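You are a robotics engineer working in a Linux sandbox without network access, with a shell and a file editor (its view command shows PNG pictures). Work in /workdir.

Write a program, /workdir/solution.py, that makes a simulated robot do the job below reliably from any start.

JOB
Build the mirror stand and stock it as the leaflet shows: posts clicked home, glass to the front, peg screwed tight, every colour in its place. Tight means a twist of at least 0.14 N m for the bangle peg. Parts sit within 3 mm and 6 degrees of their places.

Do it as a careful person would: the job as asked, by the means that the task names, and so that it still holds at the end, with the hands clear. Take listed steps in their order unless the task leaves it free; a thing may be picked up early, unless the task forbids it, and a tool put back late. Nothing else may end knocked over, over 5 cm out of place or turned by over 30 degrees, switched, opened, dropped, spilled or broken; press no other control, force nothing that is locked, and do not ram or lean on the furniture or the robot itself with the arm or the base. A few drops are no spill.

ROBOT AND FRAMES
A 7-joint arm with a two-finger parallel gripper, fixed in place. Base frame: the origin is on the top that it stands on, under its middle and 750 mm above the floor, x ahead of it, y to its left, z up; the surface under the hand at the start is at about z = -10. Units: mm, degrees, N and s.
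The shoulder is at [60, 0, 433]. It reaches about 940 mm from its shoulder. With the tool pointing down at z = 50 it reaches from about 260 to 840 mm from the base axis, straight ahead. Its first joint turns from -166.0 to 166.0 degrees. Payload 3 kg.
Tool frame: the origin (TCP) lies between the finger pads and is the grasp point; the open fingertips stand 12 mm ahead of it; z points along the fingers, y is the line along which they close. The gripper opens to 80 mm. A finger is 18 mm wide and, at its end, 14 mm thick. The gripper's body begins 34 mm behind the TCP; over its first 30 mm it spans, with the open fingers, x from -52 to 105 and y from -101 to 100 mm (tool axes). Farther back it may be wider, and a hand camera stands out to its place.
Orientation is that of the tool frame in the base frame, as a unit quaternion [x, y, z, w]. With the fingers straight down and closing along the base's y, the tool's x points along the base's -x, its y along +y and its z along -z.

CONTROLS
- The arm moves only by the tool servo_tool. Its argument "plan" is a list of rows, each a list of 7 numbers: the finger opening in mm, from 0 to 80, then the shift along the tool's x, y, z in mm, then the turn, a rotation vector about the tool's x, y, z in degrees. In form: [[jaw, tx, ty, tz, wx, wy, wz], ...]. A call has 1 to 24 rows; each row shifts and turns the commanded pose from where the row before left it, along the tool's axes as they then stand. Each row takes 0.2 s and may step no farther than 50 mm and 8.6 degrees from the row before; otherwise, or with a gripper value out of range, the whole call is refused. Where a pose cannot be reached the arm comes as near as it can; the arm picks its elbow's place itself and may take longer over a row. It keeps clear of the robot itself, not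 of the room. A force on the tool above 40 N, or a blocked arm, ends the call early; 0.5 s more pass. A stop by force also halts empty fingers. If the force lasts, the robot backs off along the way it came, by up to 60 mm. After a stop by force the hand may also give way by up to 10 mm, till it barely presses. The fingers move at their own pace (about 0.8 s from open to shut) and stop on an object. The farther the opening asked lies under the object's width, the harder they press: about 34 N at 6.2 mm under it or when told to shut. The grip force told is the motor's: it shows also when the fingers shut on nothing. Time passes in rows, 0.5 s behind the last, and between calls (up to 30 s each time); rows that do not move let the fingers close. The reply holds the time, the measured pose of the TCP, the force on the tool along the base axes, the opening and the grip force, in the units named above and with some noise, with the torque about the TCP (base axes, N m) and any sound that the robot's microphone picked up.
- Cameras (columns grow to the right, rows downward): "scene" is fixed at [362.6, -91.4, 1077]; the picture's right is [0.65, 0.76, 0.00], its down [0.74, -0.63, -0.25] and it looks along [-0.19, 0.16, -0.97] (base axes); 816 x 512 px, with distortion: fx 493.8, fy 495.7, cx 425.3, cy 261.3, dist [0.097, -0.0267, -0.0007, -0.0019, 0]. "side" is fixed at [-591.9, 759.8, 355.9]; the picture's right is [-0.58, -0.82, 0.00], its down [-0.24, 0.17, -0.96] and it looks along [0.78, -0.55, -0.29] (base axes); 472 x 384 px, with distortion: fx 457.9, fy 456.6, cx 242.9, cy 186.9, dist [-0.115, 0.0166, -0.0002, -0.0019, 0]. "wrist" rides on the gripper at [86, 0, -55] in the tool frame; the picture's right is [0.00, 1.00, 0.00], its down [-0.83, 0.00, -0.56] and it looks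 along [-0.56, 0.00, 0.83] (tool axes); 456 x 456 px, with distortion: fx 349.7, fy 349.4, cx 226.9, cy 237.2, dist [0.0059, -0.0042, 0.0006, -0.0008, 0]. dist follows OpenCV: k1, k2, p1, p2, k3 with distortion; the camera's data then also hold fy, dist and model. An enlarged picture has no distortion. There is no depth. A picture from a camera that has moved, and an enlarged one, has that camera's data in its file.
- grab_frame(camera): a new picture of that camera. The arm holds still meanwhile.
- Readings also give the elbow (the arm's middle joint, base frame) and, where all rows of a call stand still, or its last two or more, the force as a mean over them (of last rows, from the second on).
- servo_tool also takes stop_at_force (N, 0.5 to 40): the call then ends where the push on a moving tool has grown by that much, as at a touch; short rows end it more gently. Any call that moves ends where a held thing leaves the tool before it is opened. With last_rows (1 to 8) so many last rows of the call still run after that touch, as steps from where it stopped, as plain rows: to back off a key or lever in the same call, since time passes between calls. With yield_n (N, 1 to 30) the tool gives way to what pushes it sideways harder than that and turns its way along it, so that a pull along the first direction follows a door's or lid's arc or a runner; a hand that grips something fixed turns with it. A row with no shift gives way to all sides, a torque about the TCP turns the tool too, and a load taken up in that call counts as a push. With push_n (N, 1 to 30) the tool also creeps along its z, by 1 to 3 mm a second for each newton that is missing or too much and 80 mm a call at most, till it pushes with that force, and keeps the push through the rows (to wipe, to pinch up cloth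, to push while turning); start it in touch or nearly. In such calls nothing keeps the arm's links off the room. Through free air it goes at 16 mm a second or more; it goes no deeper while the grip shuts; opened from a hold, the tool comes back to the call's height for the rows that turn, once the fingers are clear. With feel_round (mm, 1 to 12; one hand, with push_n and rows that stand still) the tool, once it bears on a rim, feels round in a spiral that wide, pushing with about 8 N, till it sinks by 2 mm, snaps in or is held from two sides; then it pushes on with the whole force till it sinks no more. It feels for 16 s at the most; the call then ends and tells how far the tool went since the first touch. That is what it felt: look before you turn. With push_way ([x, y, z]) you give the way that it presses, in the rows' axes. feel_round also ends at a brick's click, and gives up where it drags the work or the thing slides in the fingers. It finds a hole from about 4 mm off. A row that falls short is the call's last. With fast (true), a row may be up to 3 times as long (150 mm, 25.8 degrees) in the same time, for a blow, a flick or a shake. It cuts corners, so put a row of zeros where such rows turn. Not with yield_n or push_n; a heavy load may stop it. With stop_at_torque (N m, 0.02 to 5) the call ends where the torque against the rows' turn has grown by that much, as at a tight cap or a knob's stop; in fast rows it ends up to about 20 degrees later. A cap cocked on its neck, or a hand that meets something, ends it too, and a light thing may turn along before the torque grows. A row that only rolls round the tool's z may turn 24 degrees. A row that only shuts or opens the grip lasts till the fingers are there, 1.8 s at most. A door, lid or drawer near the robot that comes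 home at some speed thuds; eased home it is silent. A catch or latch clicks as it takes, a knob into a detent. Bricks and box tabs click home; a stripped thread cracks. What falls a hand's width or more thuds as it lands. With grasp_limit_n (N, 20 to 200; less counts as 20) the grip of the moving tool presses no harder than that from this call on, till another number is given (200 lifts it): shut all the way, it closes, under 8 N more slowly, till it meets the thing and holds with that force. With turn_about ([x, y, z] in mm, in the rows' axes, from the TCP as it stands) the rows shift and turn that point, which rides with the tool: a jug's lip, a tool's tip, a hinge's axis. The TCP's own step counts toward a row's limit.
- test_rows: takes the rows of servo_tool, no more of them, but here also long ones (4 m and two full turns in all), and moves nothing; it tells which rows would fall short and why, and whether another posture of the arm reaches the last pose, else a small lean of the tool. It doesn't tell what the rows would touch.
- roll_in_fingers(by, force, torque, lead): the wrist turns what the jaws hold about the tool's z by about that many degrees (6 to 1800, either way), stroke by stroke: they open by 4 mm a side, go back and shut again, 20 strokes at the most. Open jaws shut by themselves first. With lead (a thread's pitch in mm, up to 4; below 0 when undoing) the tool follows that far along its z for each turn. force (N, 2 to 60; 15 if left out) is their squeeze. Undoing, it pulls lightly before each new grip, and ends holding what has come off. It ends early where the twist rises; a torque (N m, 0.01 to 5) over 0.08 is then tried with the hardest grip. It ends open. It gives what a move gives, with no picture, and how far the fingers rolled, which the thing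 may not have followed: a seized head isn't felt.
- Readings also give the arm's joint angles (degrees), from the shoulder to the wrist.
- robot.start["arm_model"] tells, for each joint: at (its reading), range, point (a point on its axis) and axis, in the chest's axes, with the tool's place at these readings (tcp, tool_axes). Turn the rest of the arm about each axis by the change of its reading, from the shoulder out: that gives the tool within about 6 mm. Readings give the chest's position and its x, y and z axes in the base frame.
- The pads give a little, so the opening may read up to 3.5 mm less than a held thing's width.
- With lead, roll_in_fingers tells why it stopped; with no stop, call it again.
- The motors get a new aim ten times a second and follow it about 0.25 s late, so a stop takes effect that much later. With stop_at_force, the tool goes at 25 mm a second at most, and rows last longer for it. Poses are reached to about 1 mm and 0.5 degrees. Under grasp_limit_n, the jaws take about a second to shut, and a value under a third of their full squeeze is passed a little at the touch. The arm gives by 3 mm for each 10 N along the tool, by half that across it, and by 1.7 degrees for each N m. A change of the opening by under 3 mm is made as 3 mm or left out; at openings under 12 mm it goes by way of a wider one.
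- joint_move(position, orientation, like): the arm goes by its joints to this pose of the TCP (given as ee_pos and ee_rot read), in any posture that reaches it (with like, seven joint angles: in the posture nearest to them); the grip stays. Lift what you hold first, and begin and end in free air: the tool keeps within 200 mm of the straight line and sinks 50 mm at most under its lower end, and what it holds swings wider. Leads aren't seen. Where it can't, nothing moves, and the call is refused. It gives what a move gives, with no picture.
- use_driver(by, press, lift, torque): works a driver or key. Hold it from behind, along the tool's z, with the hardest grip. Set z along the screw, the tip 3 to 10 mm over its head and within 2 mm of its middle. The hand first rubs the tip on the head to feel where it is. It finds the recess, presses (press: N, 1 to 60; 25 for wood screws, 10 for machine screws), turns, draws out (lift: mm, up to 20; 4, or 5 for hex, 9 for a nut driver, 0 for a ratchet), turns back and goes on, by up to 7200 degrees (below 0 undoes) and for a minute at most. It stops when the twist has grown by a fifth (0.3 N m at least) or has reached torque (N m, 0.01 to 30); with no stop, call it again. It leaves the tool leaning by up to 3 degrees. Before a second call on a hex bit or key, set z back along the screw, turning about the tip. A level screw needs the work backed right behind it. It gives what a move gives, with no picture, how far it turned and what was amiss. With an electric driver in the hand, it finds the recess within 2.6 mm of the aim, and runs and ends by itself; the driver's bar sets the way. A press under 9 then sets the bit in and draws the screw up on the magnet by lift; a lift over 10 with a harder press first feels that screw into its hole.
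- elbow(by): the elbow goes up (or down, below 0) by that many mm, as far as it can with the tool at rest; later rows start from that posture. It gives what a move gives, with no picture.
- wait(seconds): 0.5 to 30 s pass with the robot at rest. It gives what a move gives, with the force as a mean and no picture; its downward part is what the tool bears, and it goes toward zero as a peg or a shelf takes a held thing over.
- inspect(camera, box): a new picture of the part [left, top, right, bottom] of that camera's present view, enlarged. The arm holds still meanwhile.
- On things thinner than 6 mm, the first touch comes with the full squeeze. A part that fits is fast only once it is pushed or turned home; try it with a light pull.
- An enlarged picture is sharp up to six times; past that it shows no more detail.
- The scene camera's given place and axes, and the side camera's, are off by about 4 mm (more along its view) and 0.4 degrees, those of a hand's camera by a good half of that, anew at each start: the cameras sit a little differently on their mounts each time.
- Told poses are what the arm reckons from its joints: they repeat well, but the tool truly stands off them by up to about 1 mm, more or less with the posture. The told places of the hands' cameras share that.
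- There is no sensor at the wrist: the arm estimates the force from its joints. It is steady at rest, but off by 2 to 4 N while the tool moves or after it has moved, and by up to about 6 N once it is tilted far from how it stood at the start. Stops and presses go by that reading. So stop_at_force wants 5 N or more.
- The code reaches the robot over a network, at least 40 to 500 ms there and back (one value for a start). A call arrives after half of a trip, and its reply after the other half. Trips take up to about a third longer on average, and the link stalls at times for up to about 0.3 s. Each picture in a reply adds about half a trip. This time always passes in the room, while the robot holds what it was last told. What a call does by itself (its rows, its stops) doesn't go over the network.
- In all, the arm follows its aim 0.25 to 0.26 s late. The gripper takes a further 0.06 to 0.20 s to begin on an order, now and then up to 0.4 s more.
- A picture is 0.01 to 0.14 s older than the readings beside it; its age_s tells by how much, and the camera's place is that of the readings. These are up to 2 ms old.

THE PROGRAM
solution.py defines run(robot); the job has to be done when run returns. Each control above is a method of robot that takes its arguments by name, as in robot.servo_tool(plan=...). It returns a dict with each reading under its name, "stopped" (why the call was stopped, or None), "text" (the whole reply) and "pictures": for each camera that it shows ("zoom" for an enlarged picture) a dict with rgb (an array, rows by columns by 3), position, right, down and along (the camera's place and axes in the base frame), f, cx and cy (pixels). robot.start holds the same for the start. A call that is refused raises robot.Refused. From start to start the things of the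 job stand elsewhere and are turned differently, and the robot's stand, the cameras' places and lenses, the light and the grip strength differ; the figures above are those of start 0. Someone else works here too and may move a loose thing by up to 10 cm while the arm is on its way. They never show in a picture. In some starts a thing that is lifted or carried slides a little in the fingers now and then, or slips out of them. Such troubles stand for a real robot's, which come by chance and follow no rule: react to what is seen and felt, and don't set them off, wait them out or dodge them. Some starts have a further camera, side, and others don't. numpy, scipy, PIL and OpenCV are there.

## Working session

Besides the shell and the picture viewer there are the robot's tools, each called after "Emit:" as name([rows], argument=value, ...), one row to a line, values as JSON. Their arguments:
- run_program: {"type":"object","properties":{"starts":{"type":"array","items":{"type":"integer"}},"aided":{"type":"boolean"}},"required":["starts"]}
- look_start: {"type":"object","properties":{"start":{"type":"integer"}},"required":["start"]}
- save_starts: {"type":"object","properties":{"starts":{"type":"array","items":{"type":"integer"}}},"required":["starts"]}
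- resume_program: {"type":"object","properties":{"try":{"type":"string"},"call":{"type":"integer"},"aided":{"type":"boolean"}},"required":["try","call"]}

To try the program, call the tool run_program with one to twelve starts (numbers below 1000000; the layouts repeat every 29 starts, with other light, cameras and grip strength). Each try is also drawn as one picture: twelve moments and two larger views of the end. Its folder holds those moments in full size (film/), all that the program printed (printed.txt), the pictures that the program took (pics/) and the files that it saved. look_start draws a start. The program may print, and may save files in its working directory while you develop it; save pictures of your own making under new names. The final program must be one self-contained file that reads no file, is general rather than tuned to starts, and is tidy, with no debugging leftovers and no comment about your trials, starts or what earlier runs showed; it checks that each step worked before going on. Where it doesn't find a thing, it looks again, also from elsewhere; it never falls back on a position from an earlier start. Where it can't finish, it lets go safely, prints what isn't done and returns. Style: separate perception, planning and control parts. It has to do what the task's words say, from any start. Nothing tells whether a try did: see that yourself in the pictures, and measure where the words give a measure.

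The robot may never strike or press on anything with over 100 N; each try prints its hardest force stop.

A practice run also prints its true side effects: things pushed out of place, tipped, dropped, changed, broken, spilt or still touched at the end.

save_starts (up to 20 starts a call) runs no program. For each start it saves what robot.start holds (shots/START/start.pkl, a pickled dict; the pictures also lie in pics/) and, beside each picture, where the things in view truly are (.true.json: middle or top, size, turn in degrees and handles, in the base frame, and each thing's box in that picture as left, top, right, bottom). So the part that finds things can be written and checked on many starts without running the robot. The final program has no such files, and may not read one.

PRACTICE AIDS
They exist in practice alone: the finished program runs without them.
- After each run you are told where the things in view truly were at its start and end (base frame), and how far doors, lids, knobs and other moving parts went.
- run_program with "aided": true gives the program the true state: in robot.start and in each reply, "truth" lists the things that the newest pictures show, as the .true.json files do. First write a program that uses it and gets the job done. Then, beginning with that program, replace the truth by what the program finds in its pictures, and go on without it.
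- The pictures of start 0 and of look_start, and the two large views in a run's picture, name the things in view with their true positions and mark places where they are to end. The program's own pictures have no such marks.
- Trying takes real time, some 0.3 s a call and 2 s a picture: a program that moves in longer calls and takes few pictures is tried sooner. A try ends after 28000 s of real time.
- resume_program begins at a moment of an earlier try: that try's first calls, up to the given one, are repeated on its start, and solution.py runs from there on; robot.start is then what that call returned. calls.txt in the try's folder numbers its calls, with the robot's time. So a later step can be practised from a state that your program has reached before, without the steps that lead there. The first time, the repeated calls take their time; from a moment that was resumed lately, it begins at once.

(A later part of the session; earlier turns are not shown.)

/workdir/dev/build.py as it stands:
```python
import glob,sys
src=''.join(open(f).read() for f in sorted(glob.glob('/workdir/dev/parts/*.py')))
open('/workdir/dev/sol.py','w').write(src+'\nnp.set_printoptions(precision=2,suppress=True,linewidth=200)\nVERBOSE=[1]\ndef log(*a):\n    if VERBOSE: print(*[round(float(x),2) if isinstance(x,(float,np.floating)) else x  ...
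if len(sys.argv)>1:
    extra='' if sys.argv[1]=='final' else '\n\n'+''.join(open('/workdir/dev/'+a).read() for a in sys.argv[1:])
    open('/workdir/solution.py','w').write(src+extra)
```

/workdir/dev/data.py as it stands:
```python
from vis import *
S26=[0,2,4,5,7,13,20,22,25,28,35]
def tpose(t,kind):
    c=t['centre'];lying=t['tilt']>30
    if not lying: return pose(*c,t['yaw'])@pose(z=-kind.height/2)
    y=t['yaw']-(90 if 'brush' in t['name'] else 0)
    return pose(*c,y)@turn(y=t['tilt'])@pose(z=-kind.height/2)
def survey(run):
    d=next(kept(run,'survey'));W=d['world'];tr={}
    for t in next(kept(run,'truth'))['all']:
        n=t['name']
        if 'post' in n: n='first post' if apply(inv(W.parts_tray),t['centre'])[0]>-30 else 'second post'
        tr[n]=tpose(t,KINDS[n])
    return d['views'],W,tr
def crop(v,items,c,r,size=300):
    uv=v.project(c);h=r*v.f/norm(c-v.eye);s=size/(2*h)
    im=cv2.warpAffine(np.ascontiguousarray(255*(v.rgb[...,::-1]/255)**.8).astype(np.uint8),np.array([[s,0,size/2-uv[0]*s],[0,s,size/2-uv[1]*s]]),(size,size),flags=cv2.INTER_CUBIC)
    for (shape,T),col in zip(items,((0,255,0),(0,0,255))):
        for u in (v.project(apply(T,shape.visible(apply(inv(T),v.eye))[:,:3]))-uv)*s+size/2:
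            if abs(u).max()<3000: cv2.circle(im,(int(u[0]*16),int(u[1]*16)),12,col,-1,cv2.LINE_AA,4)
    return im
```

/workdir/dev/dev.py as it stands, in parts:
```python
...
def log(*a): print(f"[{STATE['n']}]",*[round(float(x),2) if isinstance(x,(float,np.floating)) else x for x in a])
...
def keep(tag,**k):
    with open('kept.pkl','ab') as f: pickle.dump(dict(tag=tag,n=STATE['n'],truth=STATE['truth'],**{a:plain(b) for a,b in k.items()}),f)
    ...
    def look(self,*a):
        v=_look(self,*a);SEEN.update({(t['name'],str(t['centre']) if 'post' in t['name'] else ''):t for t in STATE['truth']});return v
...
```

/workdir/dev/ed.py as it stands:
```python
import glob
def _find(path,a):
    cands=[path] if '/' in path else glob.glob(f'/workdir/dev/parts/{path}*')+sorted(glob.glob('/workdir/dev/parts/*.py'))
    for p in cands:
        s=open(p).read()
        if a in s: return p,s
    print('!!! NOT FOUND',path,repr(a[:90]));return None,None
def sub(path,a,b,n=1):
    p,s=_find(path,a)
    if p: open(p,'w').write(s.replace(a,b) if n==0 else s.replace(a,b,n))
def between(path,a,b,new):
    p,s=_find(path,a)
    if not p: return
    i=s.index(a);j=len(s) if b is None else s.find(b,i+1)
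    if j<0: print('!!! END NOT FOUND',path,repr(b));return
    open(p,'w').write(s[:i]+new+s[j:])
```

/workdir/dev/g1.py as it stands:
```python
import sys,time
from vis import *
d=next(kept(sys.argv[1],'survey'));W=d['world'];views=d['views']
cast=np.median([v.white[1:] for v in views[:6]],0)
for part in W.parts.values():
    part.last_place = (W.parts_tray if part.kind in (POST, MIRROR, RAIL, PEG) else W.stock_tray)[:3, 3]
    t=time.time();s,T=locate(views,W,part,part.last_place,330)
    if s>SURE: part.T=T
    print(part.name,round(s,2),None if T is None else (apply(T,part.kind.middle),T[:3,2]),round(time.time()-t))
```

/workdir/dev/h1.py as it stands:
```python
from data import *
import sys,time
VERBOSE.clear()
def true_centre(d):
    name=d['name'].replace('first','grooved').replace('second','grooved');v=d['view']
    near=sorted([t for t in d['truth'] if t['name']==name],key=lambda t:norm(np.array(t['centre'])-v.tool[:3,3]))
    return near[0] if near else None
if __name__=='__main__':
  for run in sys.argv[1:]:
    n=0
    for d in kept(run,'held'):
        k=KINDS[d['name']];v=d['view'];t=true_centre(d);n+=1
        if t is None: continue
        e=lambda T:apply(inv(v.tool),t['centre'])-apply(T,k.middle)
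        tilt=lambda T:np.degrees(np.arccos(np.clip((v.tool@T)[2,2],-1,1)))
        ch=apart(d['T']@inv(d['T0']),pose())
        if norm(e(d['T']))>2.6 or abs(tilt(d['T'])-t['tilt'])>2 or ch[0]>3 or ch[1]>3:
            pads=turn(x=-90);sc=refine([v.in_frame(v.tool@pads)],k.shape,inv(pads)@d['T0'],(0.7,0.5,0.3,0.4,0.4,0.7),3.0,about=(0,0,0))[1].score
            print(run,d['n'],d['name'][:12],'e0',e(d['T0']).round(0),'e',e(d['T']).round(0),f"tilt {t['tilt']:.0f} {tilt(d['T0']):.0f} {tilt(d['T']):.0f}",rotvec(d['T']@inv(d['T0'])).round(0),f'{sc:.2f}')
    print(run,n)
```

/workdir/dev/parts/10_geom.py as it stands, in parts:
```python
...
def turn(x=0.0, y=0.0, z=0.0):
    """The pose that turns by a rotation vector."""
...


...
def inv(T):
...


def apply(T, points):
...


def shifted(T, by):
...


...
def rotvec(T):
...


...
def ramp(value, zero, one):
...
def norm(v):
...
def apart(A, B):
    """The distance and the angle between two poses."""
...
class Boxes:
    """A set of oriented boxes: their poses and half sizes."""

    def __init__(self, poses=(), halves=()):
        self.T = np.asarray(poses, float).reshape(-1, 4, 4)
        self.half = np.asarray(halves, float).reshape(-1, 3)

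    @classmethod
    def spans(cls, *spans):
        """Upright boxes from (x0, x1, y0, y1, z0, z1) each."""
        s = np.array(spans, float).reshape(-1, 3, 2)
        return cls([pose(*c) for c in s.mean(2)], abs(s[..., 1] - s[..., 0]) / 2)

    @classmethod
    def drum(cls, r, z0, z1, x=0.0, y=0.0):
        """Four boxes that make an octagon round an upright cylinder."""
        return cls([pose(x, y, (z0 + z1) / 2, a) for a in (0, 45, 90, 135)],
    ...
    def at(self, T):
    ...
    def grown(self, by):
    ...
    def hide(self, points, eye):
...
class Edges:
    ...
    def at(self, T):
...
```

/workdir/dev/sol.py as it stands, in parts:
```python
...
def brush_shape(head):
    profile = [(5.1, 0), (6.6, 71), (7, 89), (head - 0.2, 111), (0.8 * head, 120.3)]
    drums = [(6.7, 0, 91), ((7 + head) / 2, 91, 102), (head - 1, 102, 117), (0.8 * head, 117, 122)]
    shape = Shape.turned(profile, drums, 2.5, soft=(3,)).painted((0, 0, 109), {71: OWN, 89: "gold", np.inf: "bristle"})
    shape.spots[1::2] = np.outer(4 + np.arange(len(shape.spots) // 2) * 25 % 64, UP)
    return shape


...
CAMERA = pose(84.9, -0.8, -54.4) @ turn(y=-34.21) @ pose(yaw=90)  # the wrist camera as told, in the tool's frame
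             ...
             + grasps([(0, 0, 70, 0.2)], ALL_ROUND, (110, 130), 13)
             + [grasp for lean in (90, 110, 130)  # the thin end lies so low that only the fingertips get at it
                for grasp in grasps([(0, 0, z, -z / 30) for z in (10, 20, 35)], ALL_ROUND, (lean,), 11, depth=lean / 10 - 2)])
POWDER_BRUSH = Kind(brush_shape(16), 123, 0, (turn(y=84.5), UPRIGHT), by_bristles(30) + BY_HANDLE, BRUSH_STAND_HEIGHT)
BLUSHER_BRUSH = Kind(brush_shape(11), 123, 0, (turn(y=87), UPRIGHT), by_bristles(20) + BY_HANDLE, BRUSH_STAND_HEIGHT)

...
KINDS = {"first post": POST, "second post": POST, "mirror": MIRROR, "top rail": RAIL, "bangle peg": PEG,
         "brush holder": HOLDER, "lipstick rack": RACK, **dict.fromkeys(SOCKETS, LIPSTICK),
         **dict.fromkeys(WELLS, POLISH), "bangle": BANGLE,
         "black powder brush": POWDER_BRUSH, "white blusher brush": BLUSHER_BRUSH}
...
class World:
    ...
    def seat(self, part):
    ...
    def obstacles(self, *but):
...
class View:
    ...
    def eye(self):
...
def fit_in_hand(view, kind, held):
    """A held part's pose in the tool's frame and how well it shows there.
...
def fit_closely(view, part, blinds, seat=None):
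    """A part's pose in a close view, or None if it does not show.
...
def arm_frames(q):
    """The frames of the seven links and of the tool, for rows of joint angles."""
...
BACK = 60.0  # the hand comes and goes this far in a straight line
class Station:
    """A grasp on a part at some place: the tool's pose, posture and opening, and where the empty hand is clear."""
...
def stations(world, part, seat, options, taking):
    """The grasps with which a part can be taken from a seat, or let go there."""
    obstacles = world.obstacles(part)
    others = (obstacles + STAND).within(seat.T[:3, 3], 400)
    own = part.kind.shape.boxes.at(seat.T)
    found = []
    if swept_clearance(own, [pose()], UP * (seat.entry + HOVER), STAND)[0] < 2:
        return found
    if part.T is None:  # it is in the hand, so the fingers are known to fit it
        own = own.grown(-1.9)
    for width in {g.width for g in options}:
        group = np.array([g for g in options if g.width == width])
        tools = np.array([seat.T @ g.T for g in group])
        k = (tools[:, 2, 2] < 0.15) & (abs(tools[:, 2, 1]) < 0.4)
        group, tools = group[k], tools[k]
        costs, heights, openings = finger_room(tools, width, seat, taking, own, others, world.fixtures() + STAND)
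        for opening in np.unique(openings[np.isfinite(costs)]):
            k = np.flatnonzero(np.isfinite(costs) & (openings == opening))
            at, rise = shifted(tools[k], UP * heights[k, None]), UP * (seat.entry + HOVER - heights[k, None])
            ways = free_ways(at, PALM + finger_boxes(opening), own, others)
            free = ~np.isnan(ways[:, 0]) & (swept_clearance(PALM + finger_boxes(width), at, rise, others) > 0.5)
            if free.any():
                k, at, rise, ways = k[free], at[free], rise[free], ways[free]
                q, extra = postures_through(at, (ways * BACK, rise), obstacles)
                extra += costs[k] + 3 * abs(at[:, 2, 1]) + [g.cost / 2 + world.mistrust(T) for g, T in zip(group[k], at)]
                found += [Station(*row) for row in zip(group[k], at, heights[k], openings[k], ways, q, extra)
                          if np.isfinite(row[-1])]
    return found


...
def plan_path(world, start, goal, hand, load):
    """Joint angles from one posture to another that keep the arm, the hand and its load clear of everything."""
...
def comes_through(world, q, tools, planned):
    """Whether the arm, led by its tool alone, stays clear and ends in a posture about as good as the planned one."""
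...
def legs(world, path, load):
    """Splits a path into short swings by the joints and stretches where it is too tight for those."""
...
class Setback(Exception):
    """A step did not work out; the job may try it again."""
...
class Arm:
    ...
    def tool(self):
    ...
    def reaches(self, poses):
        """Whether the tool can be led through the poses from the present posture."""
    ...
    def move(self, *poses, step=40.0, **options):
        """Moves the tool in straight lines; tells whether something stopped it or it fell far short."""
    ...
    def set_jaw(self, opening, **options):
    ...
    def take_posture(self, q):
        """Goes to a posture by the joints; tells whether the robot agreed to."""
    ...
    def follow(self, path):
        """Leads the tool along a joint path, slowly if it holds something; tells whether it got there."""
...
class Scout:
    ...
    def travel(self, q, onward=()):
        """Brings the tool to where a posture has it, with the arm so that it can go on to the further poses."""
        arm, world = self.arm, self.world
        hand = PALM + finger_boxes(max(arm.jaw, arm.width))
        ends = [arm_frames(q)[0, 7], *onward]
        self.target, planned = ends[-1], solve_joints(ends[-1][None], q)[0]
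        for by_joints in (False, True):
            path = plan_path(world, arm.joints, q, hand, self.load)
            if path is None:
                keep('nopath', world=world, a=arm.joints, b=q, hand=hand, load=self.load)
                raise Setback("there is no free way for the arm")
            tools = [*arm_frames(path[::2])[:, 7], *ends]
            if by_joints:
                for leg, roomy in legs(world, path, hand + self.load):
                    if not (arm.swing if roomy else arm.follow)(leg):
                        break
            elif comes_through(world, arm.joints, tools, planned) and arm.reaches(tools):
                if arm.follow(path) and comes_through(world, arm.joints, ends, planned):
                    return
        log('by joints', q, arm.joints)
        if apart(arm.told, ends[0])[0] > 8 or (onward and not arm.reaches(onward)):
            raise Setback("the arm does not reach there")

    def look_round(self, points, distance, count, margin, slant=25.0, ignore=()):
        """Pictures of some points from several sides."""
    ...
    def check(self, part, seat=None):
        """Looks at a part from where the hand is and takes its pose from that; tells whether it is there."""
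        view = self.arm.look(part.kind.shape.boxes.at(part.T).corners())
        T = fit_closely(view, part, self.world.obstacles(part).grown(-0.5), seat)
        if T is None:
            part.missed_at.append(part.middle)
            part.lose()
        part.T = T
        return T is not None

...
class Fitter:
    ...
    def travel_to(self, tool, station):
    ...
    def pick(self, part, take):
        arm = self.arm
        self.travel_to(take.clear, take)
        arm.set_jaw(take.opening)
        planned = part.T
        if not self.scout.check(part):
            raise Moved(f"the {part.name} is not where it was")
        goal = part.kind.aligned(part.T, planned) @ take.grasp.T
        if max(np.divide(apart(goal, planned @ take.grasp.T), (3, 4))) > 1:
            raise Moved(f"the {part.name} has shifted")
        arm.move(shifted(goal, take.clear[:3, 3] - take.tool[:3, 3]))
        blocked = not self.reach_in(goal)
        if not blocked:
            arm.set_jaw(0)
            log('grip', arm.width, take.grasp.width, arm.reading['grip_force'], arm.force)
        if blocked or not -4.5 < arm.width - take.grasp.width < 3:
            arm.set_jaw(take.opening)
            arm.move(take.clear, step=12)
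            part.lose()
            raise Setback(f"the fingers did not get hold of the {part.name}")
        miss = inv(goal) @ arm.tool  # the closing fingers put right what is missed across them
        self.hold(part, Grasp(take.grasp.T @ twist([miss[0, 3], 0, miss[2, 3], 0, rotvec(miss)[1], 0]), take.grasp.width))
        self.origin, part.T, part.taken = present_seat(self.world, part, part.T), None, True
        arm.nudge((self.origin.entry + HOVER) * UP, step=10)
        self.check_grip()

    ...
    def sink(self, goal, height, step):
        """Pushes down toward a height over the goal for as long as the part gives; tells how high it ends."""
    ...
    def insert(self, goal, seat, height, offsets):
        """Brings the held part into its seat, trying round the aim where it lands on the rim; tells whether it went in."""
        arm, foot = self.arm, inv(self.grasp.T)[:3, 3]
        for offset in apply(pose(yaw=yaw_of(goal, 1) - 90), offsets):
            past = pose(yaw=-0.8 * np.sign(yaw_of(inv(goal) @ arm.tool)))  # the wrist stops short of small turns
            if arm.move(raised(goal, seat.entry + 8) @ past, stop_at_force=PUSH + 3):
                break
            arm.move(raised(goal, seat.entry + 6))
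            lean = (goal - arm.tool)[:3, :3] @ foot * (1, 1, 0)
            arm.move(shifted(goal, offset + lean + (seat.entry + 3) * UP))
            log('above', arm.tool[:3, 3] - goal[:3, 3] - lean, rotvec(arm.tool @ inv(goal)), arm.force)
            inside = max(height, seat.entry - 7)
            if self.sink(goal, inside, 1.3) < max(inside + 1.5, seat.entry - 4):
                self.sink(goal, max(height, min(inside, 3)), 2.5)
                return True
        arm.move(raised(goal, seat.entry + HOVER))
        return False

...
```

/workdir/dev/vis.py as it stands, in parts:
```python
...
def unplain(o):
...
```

```bash
cd /workdir/dev && python3 - <<'EOF'
from ed import *
sub('20','profile = [(5.1, 0), (6.6, 71), (7, 89),','profile = [(4.4, 0), (6.55, 4), (6.55, 71.5), (7.1, 89),')
sub('20','Shape.turned(profile, drums, 2.5, soft=(3,))','Shape.turned(profile, drums, 2.5, soft=(1, 4))')
sub('20',"(lean,), 11, depth=lean / 10 - 2)])","(lean,), 13, depth=lean / 10 - 2)])")
sub('20',"# the thin end lies so low","# the handle's end lies so low")
sub('20','turn(y=84.5)','turn(y=84.9)');sub('20','turn(y=87)','turn(y=87.6)')
sub('20','''    @classmethod
    def turned(''','''    def hidden(self, T, eye, blinds):
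        """The share of the shape at a pose that some boxes hide from an eye."""
        return blinds.hide(apply(T, self.edges.points[::1 + len(self.edges.points) // 30]), eye).mean()

    @classmethod
    def turned(''')
sub('50','''                found += [Station(*row)''','''                if taking:
                    eyes = shifted(at, ways * BACK) @ CAMERA[:, 3]
                    extra += [3 * ramp(part.kind.shape.hidden(seat.T, eye[:3], others), 0.45, 0.8) for eye in eyes]
                found += [Station(*row)''')
between('62','''        """Looks at a part from where the hand is and takes''','''        if T is None:
            part.missed_at''','''        """Takes a part's pose from a close look, from elsewhere if it is hidden here; tells whether it is there."""
        shape, blinds = part.kind.shape, self.world.obstacles(part).grown(-0.5)
        corners = shape.boxes.at(part.T).corners()
        if shape.hidden(part.T, (self.arm.tool @ CAMERA)[:3, 3], blinds) < 0.75:
            view = self.arm.look(corners)
        else:
            log('hidden', part.name)
            view = self.look_round(corners, 220, 1, 8, ignore=[part])[0]
        T = fit_closely(view, part, blinds, seat)
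''')
sub('64','''        if not self.scout.check(part):
            raise Moved''','''        if not self.scout.check(part):
            self.world.mishaps.append(take.tool)
            raise Moved''')
sub('64','''        arm.move(shifted(goal, take.clear''','''        if apart(arm.tool, take.clear)[0] > 10:
            self.travel_to(take.clear, take)
            arm.set_jaw(take.opening)
        arm.move(shifted(goal, take.clear''')
sub('64','''            if self.sink(goal, inside, 1.3) < max(inside + 1.5, seat.entry - 4):
                self.sink(goal, max(height, min(inside, 3)), 2.5)
                return True''','''            if (self.sink(goal, inside, 1.3) < max(inside + 1.5, seat.entry - 4)
                    and self.sink(goal, max(height, min(inside, 3)), 2.5) < max(height + 2.5, seat.entry - 13, 9)):
                return True''')
between('62','''        for by_joints in (False, True):''','''        log('by joints\'''','''        for attempt in range(6):
            path = plan_path(world, arm.joints, q, hand, self.load)
            if path is None:
                keep('nopath', world=world, a=arm.joints, b=q, hand=hand, load=self.load)
                raise Setback("there is no free way for the arm")
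            tools = [*arm_frames(path[::2])[:, 7], *ends]
            if attempt:
                if all((arm.swing if roomy else arm.follow)(leg) for leg, roomy in legs(world, path, hand + self.load)):
                    break
                log('off the path', arm.joints)
            elif comes_through(world, arm.joints, tools, planned) and arm.reaches(tools):
                if arm.follow(path) and comes_through(world, arm.joints, ends, planned):
                    return
''')
sub('60','''        if self.take_posture(path[-1]):
            return True''','''        if abs(self.joints - path[0]).max() > 20:  # the arm has picked another place for its elbow
            return False
        if self.take_posture(path[-1]):
            return True''')
EOF
python3 build.py dev.py; grep -n "class Edges" -A40 parts/10_geom.py | head -60
cat > h8.py <<'EOF'
from h1 import *
R=[d for d in pickle.load(open('/tmp/held2.pkl','rb')) if d['name'].endswith('brush')]
for d in R:
    d=unplain(d);v=d['view'];k=KINDS[d['name']];t=true_centre(d)
    if t is None or not d['first']: continue
    T,sc=fit_in_hand(v,k,d['T0'])
    e=lambda T:apply(inv(v.tool),t['centre'])-apply(T,k.middle)
    tilt=lambda T:np.degrees(np.arccos(np.clip((v.tool@T)[2,2],-1,1)))
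    if norm(e(T))>1.8 or abs(tilt(T)-t['tilt'])>1.5 or norm(e(d['T']))>2 or abs(tilt(d['T'])-t['tilt'])>2 or sc<.5:
        print(d['run'],d['n'],d['name'][:9],'old',e(d['T']).round().astype(int),'new',e(T).round().astype(int),f"tilt {t['tilt']:.0f} {tilt(d['T']):.0f} {tilt(T):.0f}",rotvec(T@inv(d['T0'])).round().astype(int),f'{sc:.2f}',inv(d['T0'])[2,3].round())
print(len(R))
EOF
python3 h8.py
```

```text
189:class Edges:
190-    """Sample points on a shape's edges.
191-
192-    A row holds a point, the edge's direction, the normals of its two faces, whether it
193-    only shows as an outline, and the radius to which it is rounded.
194-    """
195-
196-    def __init__(self, rows=()):
197-        self.rows = np.asarray(rows, float).reshape(-1, 14)
198-        self.points = self.rows[:, :3]
199-
200-    def __add__(self, other):
201-        return Edges(np.vstack([self.rows, other.rows]))
202-
203-    def at(self, T):
204-        rows = self.rows.copy()
205-        rows[:, :12] = (rows[:, :12].reshape(-1, 3) @ T[:3, :3].T).reshape(-1, 12)
206-        rows[:, :3] += T[:3, 3]
207-        return Edges(rows)
208-
209-    def rounded(self, radius):
210-        return Edges(np.column_stack([self.rows[:, :13], np.full(len(self.rows), radius)]))
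211-
212-    def outline(self):
213-        return Edges(np.column_stack([self.rows[:, :12], np.ones(len(self.rows)), self.rows[:, 13]]))
214-
215-    def facing(self, eye):
216-        """The rows of the edges that face an eye, with each point where its rounding makes it show."""
217-        a, b = (((eye - self.points) * self.rows[:, k:k + 3]).sum(1) > 0 for k in (6, 9))
218-        shown = np.where(self.rows[:, 12] > 0, a ^ b, a | b)
219-        rows = self.rows[shown]
220-        outward = rows[:, 6:9] + rows[:, 9:12]
221-        grazed = unit(np.cross(rows[:, 3:6], eye - rows[:, :3]))
222-        grazed *= np.sign((grazed * outward).sum(1, keepdims=True))
223-        normal = np.where((a ^ b)[shown, None], grazed, unit(outward))
224-        rows[:, :3] += rows[:, 13:] * (normal - 2 * outward / (outward ** 2).sum(1, keepdims=True))
225-        return rows
226-
227-    @classmethod
228-    def line(cls, a, b, n1=UP, n2=UP, step=3.0, smooth=False, trim=1.0):
229-        a, b = np.asarray(a, float), np.asarray(b, float)
045.25 612 black pow old [2 1 1] new [2 1 1] tilt 85 85 85 [ 0 -1  0] 0.86 112.0
045.36 663 black pow old [2 0 0] new [2 0 1] tilt 1 1 1 [0 0 0] 0.79 52.0
045.36 695 black pow old [-1  1 -1] new [ 0  1 -1] tilt 3 2 3 [ 2 -2  0] 0.78 114.0
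045.5 585 black pow old [ 2  0 -1] new [ 2  0 -1] tilt 1 1 1 [0 0 0] 0.86 111.0
045.6 528 black pow old [ 2  0 -1] new [ 2  0 -1] tilt 0 0 0 [0 0 0] 0.92 110.0
046.100 550 black pow old [ 0  0 -2] new [ 0  0 -2] tilt 0 0 0 [0 0 0] 0.90 114.0
046.104 692 white blu old [ 2  0 -1] new [ 1  0 -1] tilt 1 0 1 [0 1 0] 0.74 114.0
046.20 900 white blu old [-2  0  0] new [ 0  0 -1] tilt 1 3 0 [0 0 0] 0.73 82.0
046.22 566 white blu old [ 0  0 -2] new [-1  1 -2] tilt 1 1 1 [ 0 -1  0] 0.83 114.0
046.4 637 black pow old [2 1 1] new [1 1 0] tilt 87 85 85 [0 0 0] 0.73 20.0
046.8 711 black pow old [ 0  1 -2] new [ 0  1 -2] tilt 1 1 1 [0 0 0] 0.83 113.0
047.127 670 black pow old [ 2  0 -1] new [ 2  0 -1] tilt 0 0 0 [0 0 0] 0.85 80.0
047.139 587 white blu old [ 0 -1 -2] new [ 0  0 -2] tilt 1 8 0 [0 0 0] 0.79 67.0
047.143 593 white blu old [ 1  1 -1] new [ 0  1 -1] tilt 4 4 4 [4 0 0] 0.75 114.0
047.143 646 black pow old [ 1  0 -1] new [ 1  0 -1] tilt 84 83 84 [ 0 -1  0] 0.84 35.0
047.143 688 black pow old [2 0 0] new [2 0 0] tilt 2 2 2 [ 0 -1  0] 0.83 80.0
76
```

```bash
cd /workdir/dev; (python3 g1.py 47.139 | grep brush &  python3 g1.py 47.101 | grep brush; wait); (python3 g1.py 47.125 | grep brush &  python3 g1.py 46.4 | grep brush; wait)
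```

```text
brush holder 0.77 (array([ 276.96, -505.33,   26.39]), array([0., 0., 1.])) 1
black powder brush 0.63 (array([ 438.82, -347.24,   64.73]), array([ 0.02, -0.  ,  1.  ])) 15
white blusher brush 0.73 (array([ 440.89, -402.4 ,   65.19]), array([-0.01, -0.  ,  1.  ])) 0
brush holder 0.75 (array([617.26, 154.93,  12.64]), array([0., 0., 1.])) 1
black powder brush 0.62 (array([594.4 , 435.33,  56.97]), array([-0., -0.,  1.])) 18
white blusher brush 0.68 (array([659.43, 450.48,  57.21]), array([-0.01, -0.02,  1.  ])) 0
brush holder 0.78 (array([ 469.96, -127.04,   24.52]), array([0., 0., 1.])) 2
black powder brush 0.7 (array([472.84, 159.92,   7.16]), array([-0.86,  0.5 ,  0.09])) 8
white blusher brush 0.76 (array([511.52,  60.88,  63.03]), array([-0.  , -0.01,  1.  ])) 0
brush holder 0.63 (array([ 117.81, -201.92,   21.64]), array([-0.,  0.,  1.])) 10
black powder brush 0.64 (array([ 107.74, -303.68,    9.31]), array([-0.96,  0.29, -0.04])) 14
white blusher brush 0.65 (array([ 236.6 , -354.15,   60.68]), array([-0.01,  0.  ,  1.  ])) 13
```

Emit:
run_program(starts=[101,125,139,154,159,183,188,200,201,202,203,204], aided=true)

```text
start 101: the program ran to its end; ended at 1131 s after 626 calls; force stops 0; side effects: none; picture: runs/048_start101/film.png
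truly, at the start (base frame, mm): mirror middle [-1.0, 417.0, 58.0], turned 3.0 degrees; top rail middle [7.0, 233.0, 10.0], turned 3.0 degrees; bangle middle [744.0, 435.0, 4.0], turned -3.0 degrees; lipstick rack middle [639.0, 264.0, 10.0], turned -3.0 degrees; brush holder middle [618.0, 155.0, 13.0], turned -159.0 degrees; red lipstick middle [756.0, 365.0, 32.0], turned 100.0 degrees; pink lipstick middle [583.0, 329.0, 32.0], turned -3.0 degrees; orange lipstick middle [700.0, 344.0, 32.0], turned 111.0 degrees; purple lipstick middle [628.0, 327.0, 32.0], turned -3.0 degrees; teal nail polish middle [601.0, 388.0, 29.0], turned -3.0 degrees; yellow nail polish middle [759.0, 314.0, 29.0], turned 37.0 degrees; black powder brush middle [594.0, 436.0, 58.0], turned -142.0 degrees; white blusher brush middle [660.0, 450.0, 58.0], turned -3.0 degrees; grooved post middle [-56.0, 315.0, 70.0], turned 3.0 degrees; grooved post middle [4.0, 317.0, 70.0], turned 3.0 degrees; bangle peg middle [74.0, 321.0, 22.0], turned -177.0 degrees
truly, at the end (base frame, mm): mirror middle [350.0, 412.0, 74.0], turned 2.0 degrees; top rail middle [350.0, 411.0, 143.0], turned 2.0 degrees; bangle middle [478.0, 336.0, 20.0], turned 29.0 degrees; lipstick rack middle [321.0, 320.0, 14.0], turned 2.0 degrees; brush holder middle [218.0, 330.0, 23.0], turned -178.0 degrees; red lipstick middle [272.0, 319.0, 40.0], turned 2.0 degrees; pink lipstick middle [304.0, 320.0, 40.0], turned 2.0 degrees; orange lipstick middle [338.0, 321.0, 40.0], turned 91.0 degrees; purple lipstick middle [370.0, 322.0, 40.0], turned 2.0 degrees; teal nail polish middle [415.0, 311.0, 33.0], turned -136.0 degrees; yellow nail polish middle [414.0, 358.0, 33.0], turned 67.0 degrees; black powder brush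 middle [217.0, 350.0, 66.0], turned 7.0 degrees; white blusher brush middle [218.0, 310.0, 66.0], turned 168.0 degrees; grooved post middle [262.0, 408.0, 74.0], turned 2.0 degrees; grooved post middle [438.0, 414.0, 74.0], turned 2.0 degrees; bangle peg middle [478.0, 336.0, 38.0], turned 168.0 degrees
                                                                                                                                                                                                                                                                                                                                                                                                                                                                                                                                                                                                                                                                                                                                                                                                                                                                                                                                                                                                                                                                                                                                                                                                                                                                                                                                                                                                                                                                                                                                                                                                                                                                                                                                                                                                                                                                                                                                                                                                                                                                                                                                                                              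                                                                                                                                                                                                                                                                                                                                                                                                     
open: [] 1280 s

start 125: the program ran to its end; ended at 315 s after 173 calls; force stops 0; side effects: none; picture: runs/048_start125/film.png
truly, at the start (base frame, mm): mirror middle [844.0, -273.0, 61.0], turned -169.0 degrees; top rail middle [808.0, -91.0, 13.0], turned -169.0 degrees; bangle middle [151.0, -354.0, 7.0], turned -173.0 degrees; lipstick rack middle [281.0, -43.0, 7.0], turned -45.0 degrees; brush holder middle [118.0, -202.0, 22.0], turned -173.0 degrees; red lipstick middle [202.0, -233.0, 35.0], turned -173.0 degrees; pink lipstick middle [291.0, -222.0, 35.0], turned -173.0 degrees; orange lipstick middle [163.0, -287.0, 35.0], turned -173.0 degrees; purple lipstick middle [239.0, -205.0, 35.0], turned 50.0 degrees; teal nail polish middle [283.0, -284.0, 32.0], turned -173.0 degrees; yellow nail polish middle [214.0, -315.0, 32.0], turned 33.0 degrees; black powder brush middle [106.0, -303.0, 10.0], turned 74.0 degrees; white blusher brush middle [236.0, -354.0, 61.0], turned -173.0 degrees; grooved post middle [883.0, -163.0, 73.0], turned -169.0 degrees; grooved post middle [825.0, -174.0, 73.0], turned -169.0 degrees; bangle peg middle [756.0, -188.0, 25.0], turned 11.0 degrees
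truly, at the end (base frame, mm): mirror middle [844.0, -273.0, 61.0], turned -169.0 degrees; top rail middle [808.0, -91.0, 13.0], turned -169.0 degrees; bangle middle [151.0, -354.0, 7.0], turned -173.0 degrees; lipstick rack middle [281.0, -43.0, 7.0], turned -45.0 degrees; brush holder middle [118.0, -202.0, 22.0], turned -173.0 degrees; red lipstick middle [202.0, -233.0, 35.0], turned -173.0 degrees; pink lipstick middle [291.0, -222.0, 35.0], turned -173.0 degrees; orange lipstick middle [163.0, -287.0, 35.0], turned -173.0 degrees; purple lipstick middle [239.0, -205.0, 35.0], turned 50.0 degrees; teal nail polish middle [283.0, -284.0, 32.0], turned -173.0 degrees; yellow nail polish middle [214.0, -315.0, 32.0], turned 33.0 degrees; black powder brush middle [106.0, -303.0, 10.0], turned 74.0 degrees; white blusher brush middle [236.0, -354.0, 61.0], turned -173.0 degrees; grooved post middle [590.0, -372.0, 4.0], turned 115.0 degrees; grooved post middle [440.0, -316.0, 77.0], turned -174.0 degrees; bangle peg middle [756.0, -188.0, 25.0], turned 11.0 degrees
                                                                                                                                                                                                                                                                                                                                                                                                                                                                                                                                                                                                                                                                                                                                                                                                                                                                                                                                                                                                                                                                                                                                                                                                                                                                                                                                                               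                                                                                                                                                                                                                                                                                                                                                                                                                                                                                                                                                                                                                                                                                                                                                                                                                                                                                                                                                                                                                                                                                                                                                                                  
open: ['second post', 'mirror', 'top rail'] 528 s

start 139: the program ran to its end; ended at 998 s after 653 calls; force stops 0; side effects: none; picture: runs/048_start139/film.png
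truly, at the start (base frame, mm): mirror middle [372.0, 245.0, 66.0], turned -96.0 degrees; top rail middle [188.0, 263.0, 18.0], turned -96.0 degrees; bangle middle [432.0, -487.0, 12.0], turned -89.0 degrees; lipstick rack middle [253.0, -395.0, 18.0], turned -89.0 degrees; brush holder middle [277.0, -505.0, 26.0], turned -89.0 degrees; red lipstick middle [314.0, -450.0, 40.0], turned -57.0 degrees; pink lipstick middle [314.0, -334.0, 40.0], turned -89.0 degrees; orange lipstick middle [357.0, -493.0, 40.0], turned 170.0 degrees; purple lipstick middle [315.0, -379.0, 40.0], turned -89.0 degrees; teal nail polish middle [375.0, -348.0, 37.0], turned -89.0 degrees; yellow nail polish middle [375.0, -408.0, 37.0], turned -89.0 degrees; black powder brush middle [440.0, -347.0, 65.0], turned -89.0 degrees; white blusher brush middle [440.0, -402.0, 65.0], turned -89.0 degrees; grooved post middle [279.0, 315.0, 78.0], turned -96.0 degrees; grooved post middle [273.0, 255.0, 78.0], turned -96.0 degrees; bangle peg middle [266.0, 185.0, 30.0], turned 84.0 degrees
truly, at the end (base frame, mm): mirror middle [432.0, -80.0, 82.0], turned -86.0 degrees; top rail middle [433.0, -80.0, 151.0], turned 94.0 degrees; bangle middle [361.0, -209.0, 28.0], turned -160.0 degrees; lipstick rack middle [340.0, -55.0, 22.0], turned -86.0 degrees; brush holder middle [347.0, 49.0, 30.0], turned 93.0 degrees; red lipstick middle [337.0, -5.0, 48.0], turned 4.0 degrees; pink lipstick middle [339.0, -38.0, 48.0], turned -86.0 degrees; orange lipstick middle [341.0, -71.0, 48.0], turned -88.0 degrees; purple lipstick middle [344.0, -104.0, 48.0], turned -86.0 degrees; teal nail polish middle [334.0, -148.0, 41.0], turned -23.0 degrees; yellow nail polish middle [382.0, -146.0, 41.0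], turned -131.0 degrees; black powder brush middle [366.0, 50.0, 73.0], turned -26.0 degrees; white blusher brush middle [326.0, 48.0, 73.0], turned -71.0 degrees; grooved post middle [439.0, -168.0, 82.0], turned -86.0 degrees; grooved post middle [427.0, 8.0, 82.0], turned -86.0 degrees; bangle peg middle [362.0, -210.0, 46.0], turned -91.0 degrees
                                                                                                                                                                                                                                                                                                                                                                                                                                                                                                                                                                                                                                                                                                                                                                                                                                                                                                                                                                                                                                                                                                                                                                                                                                                                                                                                                                                                                                                                                                                                                                                                                                                                                                                                                                                                                                                                                                                                                                                                                                                                                                                              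                                                                                                                                                                                                                                                                                                                                                                                                                                                     
open: [] 1155 s

start 154: the program ran to its end; ended at 828 s after 538 calls; force stops 0; side effects: none; picture: runs/048_start154/film.png
truly, at the start (base frame, mm): mirror middle [789.0, 404.0, 64.0], turned -124.0 degrees; top rail middle [636.0, 507.0, 16.0], turned -124.0 degrees; bangle middle [357.0, -144.0, 10.0], turned -128.0 degrees; lipstick rack middle [229.0, 168.0, 10.0], turned 0.0 degrees; brush holder middle [226.0, -60.0, 24.0], turned -128.0 degrees; red lipstick middle [307.0, -22.0, 38.0], turned -128.0 degrees; pink lipstick middle [363.0, 49.0, 38.0], turned -128.0 degrees; orange lipstick middle [318.0, -88.0, 38.0], turned -128.0 degrees; purple lipstick middle [314.0, 24.0, 38.0], turned 95.0 degrees; teal nail polish middle [401.0, 0.0, 35.0], turned -128.0 degrees; yellow nail polish middle [374.0, -71.0, 35.0], turned 78.0 degrees; black powder brush middle [290.0, -139.0, 13.0], turned 119.0 degrees; white blusher brush middle [418.0, -84.0, 63.0], turned -128.0 degrees; grooved post middle [740.0, 510.0, 76.0], turned -124.0 degrees; grooved post middle [706.0, 460.0, 76.0], turned -124.0 degrees; bangle peg middle [667.0, 402.0, 28.0], turned 56.0 degrees
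truly, at the end (base frame, mm): mirror middle [588.0, 155.0, 80.0], turned -128.0 degrees; top rail middle [589.0, 156.0, 149.0], turned -129.0 degrees; bangle middle [448.0, 108.0, 26.0], turned -107.0 degrees; lipstick rack middle [538.0, 237.0, 20.0], turned 52.0 degrees; brush holder middle [612.0, 310.0, 28.0], turned 52.0 degrees; red lipstick middle [569.0, 276.0, 46.0], turned -38.0 degrees; pink lipstick middle [548.0, 250.0, 46.0], turned 51.0 degrees; orange lipstick middle [528.0, 225.0, 46.0], turned -38.0 degrees; purple lipstick middle [507.0, 198.0, 46.0], turned -38.0 degrees; teal nail polish middle [470.0, 172.0, 39.0], turned 160.0 degrees; yellow nail polish middle [507.0, 142.0, 39.0], turned 140.0 degrees; black powder brush middle [627.0, 298.0, 71.0], turned -156.0 degrees; white blusher brush middle [596.0, 322.0, 71.0], turned 37.0 degrees; grooved post middle [643.0, 225.0, 80.0], turned -128.0 degrees; grooved post middle [533.0, 87.0, 80.0], turned -128.0 degrees; bangle peg middle [448.0, 108.0, 47.0], turned 173.0 degrees
                                                                                                                                                                                                                                                                                                                                                                                                                                                                                                                                                                                                                                                                                                                                                                                                                                                                                                                                                                                                                                                                                                                                                                                                                                                                                                                                                                              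                                                                                                                                                                                                                                                                                                                                                                                                                                                                                                                                                                                                                                                                                                                                                                                                                                                                                                                                                                                                                                                                                                                                                                                                      
open: [] 948 s

start 159: the program ran to its end; ended at 1041 s after 618 calls; force stops 0; side effects: none; picture: runs/048_start159/film.png
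truly, at the start (base frame, mm): mirror middle [-1.0, 417.0, 67.0], turned 3.0 degrees; top rail middle [7.0, 233.0, 19.0], turned 3.0 degrees; bangle middle [744.0, 435.0, 13.0], turned -3.0 degrees; lipstick rack middle [639.0, 264.0, 19.0], turned -3.0 degrees; brush holder middle [618.0, 155.0, 21.0], turned -159.0 degrees; red lipstick middle [756.0, 365.0, 41.0], turned 100.0 degrees; pink lipstick middle [583.0, 329.0, 41.0], turned -3.0 degrees; orange lipstick middle [700.0, 344.0, 41.0], turned 111.0 degrees; purple lipstick middle [628.0, 327.0, 41.0], turned -3.0 degrees; teal nail polish middle [601.0, 388.0, 38.0], turned -3.0 degrees; yellow nail polish middle [759.0, 314.0, 38.0], turned 37.0 degrees; black powder brush middle [594.0, 436.0, 66.0], turned -142.0 degrees; white blusher brush middle [660.0, 450.0, 66.0], turned -3.0 degrees; grooved post middle [-56.0, 315.0, 79.0], turned 3.0 degrees; grooved post middle [4.0, 317.0, 79.0], turned 3.0 degrees; bangle peg middle [74.0, 321.0, 31.0], turned -177.0 degrees
truly, at the end (base frame, mm): mirror middle [351.0, 411.0, 83.0], turned 2.0 degrees; top rail middle [351.0, 411.0, 152.0], turned 2.0 degrees; bangle middle [480.0, 335.0, 29.0], turned 163.0 degrees; lipstick rack middle [322.0, 320.0, 23.0], turned 2.0 degrees; brush holder middle [219.0, 330.0, 31.0], turned -178.0 degrees; red lipstick middle [272.0, 319.0, 49.0], turned 2.0 degrees; pink lipstick middle [306.0, 319.0, 49.0], turned 2.0 degrees; orange lipstick middle [339.0, 321.0, 49.0], turned 93.0 degrees; purple lipstick middle [371.0, 322.0, 49.0], turned 2.0 degrees; teal nail polish middle [416.0, 311.0, 42.0], turned -137.0 degrees; yellow nail polish middle [414.0, 358.0, 42.0], turned 67.0 degrees; black powder brush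 middle [218.0, 351.0, 74.0], turned 57.0 degrees; white blusher brush middle [220.0, 310.0, 74.0], turned -13.0 degrees; grooved post middle [263.0, 409.0, 83.0], turned 2.0 degrees; grooved post middle [439.0, 414.0, 83.0], turned 2.0 degrees; bangle peg middle [478.0, 336.0, 47.0], turned -155.0 degrees
                                                                                                                                                                                                                                                                                                                                                                                                                                                                                                                                                                                                                                                                                                                                                                                                                                                                                                                                                                                                                                                                                                                                                                                                                                                                                                                                                                                                                                                                                                                                                                                                                                                                                                                                                                                                                                                                                                                                                                                                                                                                                                                                                                            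                                                                                                                                                                                                                                                                                                                                                                                                       
open: [] 1217 s

start 183: the program ran to its end; ended at 911 s after 590 calls; force stops 0; side effects: none; picture: runs/048_start183/film.png
truly, at the start (base frame, mm): mirror middle [844.0, -273.0, 63.0], turned -169.0 degrees; top rail middle [808.0, -91.0, 15.0], turned -169.0 degrees; bangle middle [150.0, -354.0, 9.0], turned -173.0 degrees; lipstick rack middle [281.0, -43.0, 9.0], turned -45.0 degrees; brush holder middle [118.0, -202.0, 23.0], turned -173.0 degrees; red lipstick middle [202.0, -233.0, 37.0], turned -173.0 degrees; pink lipstick middle [291.0, -222.0, 37.0], turned -173.0 degrees; orange lipstick middle [163.0, -288.0, 37.0], turned -173.0 degrees; purple lipstick middle [239.0, -205.0, 37.0], turned 50.0 degrees; teal nail polish middle [283.0, -284.0, 34.0], turned -173.0 degrees; yellow nail polish middle [214.0, -315.0, 34.0], turned 33.0 degrees; black powder brush middle [106.0, -303.0, 12.0], turned 74.0 degrees; white blusher brush middle [236.0, -355.0, 62.0], turned -173.0 degrees; grooved post middle [883.0, -163.0, 75.0], turned -169.0 degrees; grooved post middle [824.0, -175.0, 75.0], turned -169.0 degrees; bangle peg middle [756.0, -188.0, 27.0], turned 11.0 degrees
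truly, at the end (base frame, mm): mirror middle [526.0, -307.0, 79.0], turned -174.0 degrees; top rail middle [526.0, -306.0, 148.0], turned -174.0 degrees; bangle middle [394.0, -240.0, 25.0], turned -148.0 degrees; lipstick rack middle [548.0, -213.0, 19.0], turned 6.0 degrees; brush holder middle [652.0, -215.0, 27.0], turned 6.0 degrees; red lipstick middle [598.0, -207.0, 45.0], turned -84.0 degrees; pink lipstick middle [564.0, -211.0, 45.0], turned 6.0 degrees; orange lipstick middle [532.0, -214.0, 45.0], turned -84.0 degrees; purple lipstick middle [499.0, -218.0, 45.0], turned 98.0 degrees; teal nail polish middle [454.0, -211.0, 38.0], turned 26.0 degrees; yellow nail polish middle [459.0, -259.0, 38.0], turned 67.0 degrees; black powder brush middle [654.0, -235.0, 70.0], turned -161.0 degrees; white blusher brush middle [649.0, -196.0, 70.0], turned -26.0 degrees; grooved post middle [614.0, -296.0, 79.0], turned -173.0 degrees; grooved post middle [439.0, -316.0, 79.0], turned -174.0 degrees; bangle peg middle [393.0, -240.0, 43.0], turned 7.0 degrees
                                                                                                                                                                                                                                                                                                                                                                                                                                                                                                                                                                                                                                                                                                                                                                                                                                                                                                                                                                                                                                                                                                                                                                                                                                                                                                                                                                    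                                                                                                                                                                                                                                                                                                                                                                                                                                                                                                                                                                                                                                                                                                                                                                                                                                                                                                                                                                                                                                                                                                                                                                                                               
open: [] 1106 s

start 188: the program ran to its end; ended at 1249 s after 648 calls; force stops 0; side effects: none; picture: runs/048_start188/film.png
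truly, at the start (base frame, mm): mirror middle [-1.0, 417.0, 61.0], turned 3.0 degrees; top rail middle [7.0, 233.0, 13.0], turned 3.0 degrees; bangle middle [744.0, 435.0, 7.0], turned -3.0 degrees; lipstick rack middle [639.0, 264.0, 13.0], turned -3.0 degrees; brush holder middle [618.0, 155.0, 15.0], turned -159.0 degrees; red lipstick middle [756.0, 365.0, 35.0], turned 100.0 degrees; pink lipstick middle [583.0, 329.0, 35.0], turned -3.0 degrees; orange lipstick middle [700.0, 344.0, 35.0], turned 111.0 degrees; purple lipstick middle [628.0, 327.0, 35.0], turned -3.0 degrees; teal nail polish middle [601.0, 388.0, 32.0], turned -3.0 degrees; yellow nail polish middle [759.0, 314.0, 32.0], turned 37.0 degrees; black powder brush middle [594.0, 436.0, 60.0], turned -142.0 degrees; white blusher brush middle [660.0, 450.0, 60.0], turned -3.0 degrees; grooved post middle [-56.0, 315.0, 73.0], turned 3.0 degrees; grooved post middle [4.0, 317.0, 73.0], turned 3.0 degrees; bangle peg middle [74.0, 321.0, 25.0], turned -177.0 degrees
truly, at the end (base frame, mm): mirror middle [351.0, 411.0, 77.0], turned 2.0 degrees; top rail middle [350.0, 411.0, 146.0], turned 2.0 degrees; bangle middle [478.0, 335.0, 23.0], turned 164.0 degrees; lipstick rack middle [321.0, 320.0, 17.0], turned 2.0 degrees; brush holder middle [218.0, 330.0, 25.0], turned -178.0 degrees; red lipstick middle [272.0, 318.0, 43.0], turned 2.0 degrees; pink lipstick middle [305.0, 319.0, 43.0], turned 2.0 degrees; orange lipstick middle [338.0, 320.0, 43.0], turned 92.0 degrees; purple lipstick middle [371.0, 321.0, 43.0], turned 2.0 degrees; teal nail polish middle [415.0, 311.0, 36.0], turned -137.0 degrees; yellow nail polish middle [414.0, 358.0, 36.0], turned 68.0 degrees; black powder brush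 middle [217.0, 350.0, 68.0], turned -50.0 degrees; white blusher brush middle [218.0, 310.0, 68.0], turned 32.0 degrees; grooved post middle [262.0, 408.0, 77.0], turned 2.0 degrees; grooved post middle [438.0, 414.0, 77.0], turned 2.0 degrees; bangle peg middle [478.0, 335.0, 41.0], turned -86.0 degrees
                                                                                                                                                                                                                                                                                                                                                                                                                                                                                                                                                                                                                                                                                                                                                                                                                                                                                                                                                                                                                                                                                                                                                                                                                                                                                                                                                                                                                                                                                                                                                                                                                                                                                                                                                                                                                                                                                                                                                                                                                                                                                                                                                                             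                                                                                                                                                                                                                                                                                                                                                                                                      
open: [] 1331 s

start 200: the program ran to its end; ended at 1173 s after 733 calls; force stops 0; side effects: none; picture: runs/048_start200/film.png
truly, at the start (base frame, mm): mirror middle [355.0, 356.0, 63.0], turned -79.0 degrees; top rail middle [173.0, 320.0, 15.0], turned -79.0 degrees; bangle middle [429.0, -377.0, 9.0], turned -85.0 degrees; lipstick rack middle [245.0, -298.0, 15.0], turned -85.0 degrees; brush holder middle [73.0, -212.0, 17.0], turned 152.0 degrees; red lipstick middle [316.0, -336.0, 37.0], turned 174.0 degrees; pink lipstick middle [450.0, -244.0, 37.0], turned -161.0 degrees; orange lipstick middle [211.0, -449.0, 31.0], turned -68.0 degrees; purple lipstick middle [284.0, -232.0, 37.0], turned 115.0 degrees; teal nail polish middle [400.0, -228.0, 34.0], turned 177.0 degrees; yellow nail polish middle [367.0, -302.0, 34.0], turned -85.0 degrees; black powder brush middle [331.0, -383.0, 13.0], turned 52.0 degrees; white blusher brush middle [432.0, -292.0, 62.0], turned -85.0 degrees; grooved post middle [245.0, 395.0, 75.0], turned -79.0 degrees; grooved post middle [257.0, 337.0, 75.0], turned -79.0 degrees; bangle peg middle [264.0, 282.0, 21.0], turned 66.0 degrees
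truly, at the end (base frame, mm): mirror middle [423.0, 4.0, 79.0], turned -85.0 degrees; top rail middle [423.0, 3.0, 148.0], turned 95.0 degrees; bangle middle [353.0, -129.0, 25.0], turned -66.0 degrees; lipstick rack middle [330.0, 28.0, 19.0], turned -85.0 degrees; brush holder middle [335.0, 131.0, 27.0], turned -85.0 degrees; red lipstick middle [326.0, 77.0, 45.0], turned -86.0 degrees; pink lipstick middle [328.0, 45.0, 45.0], turned -175.0 degrees; orange lipstick middle [331.0, 11.0, 45.0], turned 5.0 degrees; purple lipstick middle [334.0, -22.0, 45.0], turned -175.0 degrees; teal nail polish middle [325.0, -66.0, 38.0], turned -36.0 degrees; yellow nail polish middle [373.0, -63.0, 38.0], turned -124.0 degrees; black powder brush middle [354.0, 133.0, 70.0], turned 174.0 degrees; white blusher brush middle [314.0, 129.0, 70.0], turned 33.0 degrees; grooved post middle [416.0, 91.0, 79.0], turned -85.0 degrees; grooved post middle [430.0, -85.0, 79.0], turned -86.0 degrees; bangle peg middle [353.0, -128.0, 43.0], turned 40.0 degrees
                                                                                                                                                                                                                                                                                                                                                                                                                                                                                                                                                                                                                                                                                                                                                                                                                                                                                                                                                                                                                                                                                                                                                                                                                                                                                                                                                                                        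                                                                                                                                                                                                                                                                                                                                                                                                                                                                                                                                                                                                                                                                                                                                                                                                                                                                                                                                                                                                                                                                                                                                                                                           
open: [] 1361 s

start 201: the program ran to its end; ended at 1020 s after 639 calls; force stops 0; side effects: none; picture: runs/048_start201/film.png
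truly, at the start (base frame, mm): mirror middle [8.0, 470.0, 61.0], turned -28.0 degrees; top rail middle [-78.0, 306.0, 13.0], turned -28.0 degrees; bangle middle [578.0, 6.0, 7.0], turned -41.0 degrees; lipstick rack middle [390.0, -66.0, 13.0], turned -41.0 degrees; brush holder middle [283.0, -109.0, 16.0], turned -137.0 degrees; red lipstick middle [453.0, -39.0, 35.0], turned -41.0 degrees; pink lipstick middle [453.0, 108.0, 35.0], turned -29.0 degrees; orange lipstick middle [566.0, -60.0, 35.0], turned 40.0 degrees; purple lipstick middle [419.0, -9.0, 35.0], turned -41.0 degrees; teal nail polish middle [436.0, 68.0, 32.0], turned 79.0 degrees; yellow nail polish middle [481.0, 17.0, 32.0], turned -41.0 degrees; black powder brush middle [505.0, 141.0, 10.0], turned 30.0 degrees; white blusher brush middle [520.0, 69.0, 61.0], turned -41.0 degrees; grooved post middle [-91.0, 409.0, 73.0], turned -28.0 degrees; grooved post middle [-38.0, 381.0, 73.0], turned -28.0 degrees; bangle peg middle [24.0, 349.0, 25.0], turned 152.0 degrees
truly, at the end (base frame, mm): mirror middle [309.0, 276.0, 77.0], turned -41.0 degrees; top rail middle [308.0, 276.0, 146.0], turned 139.0 degrees; bangle middle [351.0, 134.0, 23.0], turned 69.0 degrees; lipstick rack middle [225.0, 228.0, 17.0], turned -41.0 degrees; brush holder middle [156.0, 306.0, 26.0], turned 139.0 degrees; red lipstick middle [188.0, 261.0, 43.0], turned 49.0 degrees; pink lipstick middle [213.0, 239.0, 43.0], turned 49.0 degrees; orange lipstick middle [238.0, 218.0, 43.0], turned 49.0 degrees; purple lipstick middle [263.0, 196.0, 43.0], turned -41.0 degrees; teal nail polish middle [288.0, 158.0, 36.0], turned 175.0 degrees; yellow nail polish middle [320.0, 194.0, 36.0], turned -98.0 degrees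; black powder brush middle [169.0, 321.0, 69.0], turned 113.0 degrees; white blusher brush middle [143.0, 291.0, 69.0], turned 19.0 degrees; grooved post middle [242.0, 333.0, 77.0], turned -40.0 degrees; grooved post middle [375.0, 219.0, 77.0], turned -41.0 degrees; bangle peg middle [351.0, 134.0, 41.0], turned 120.0 degrees
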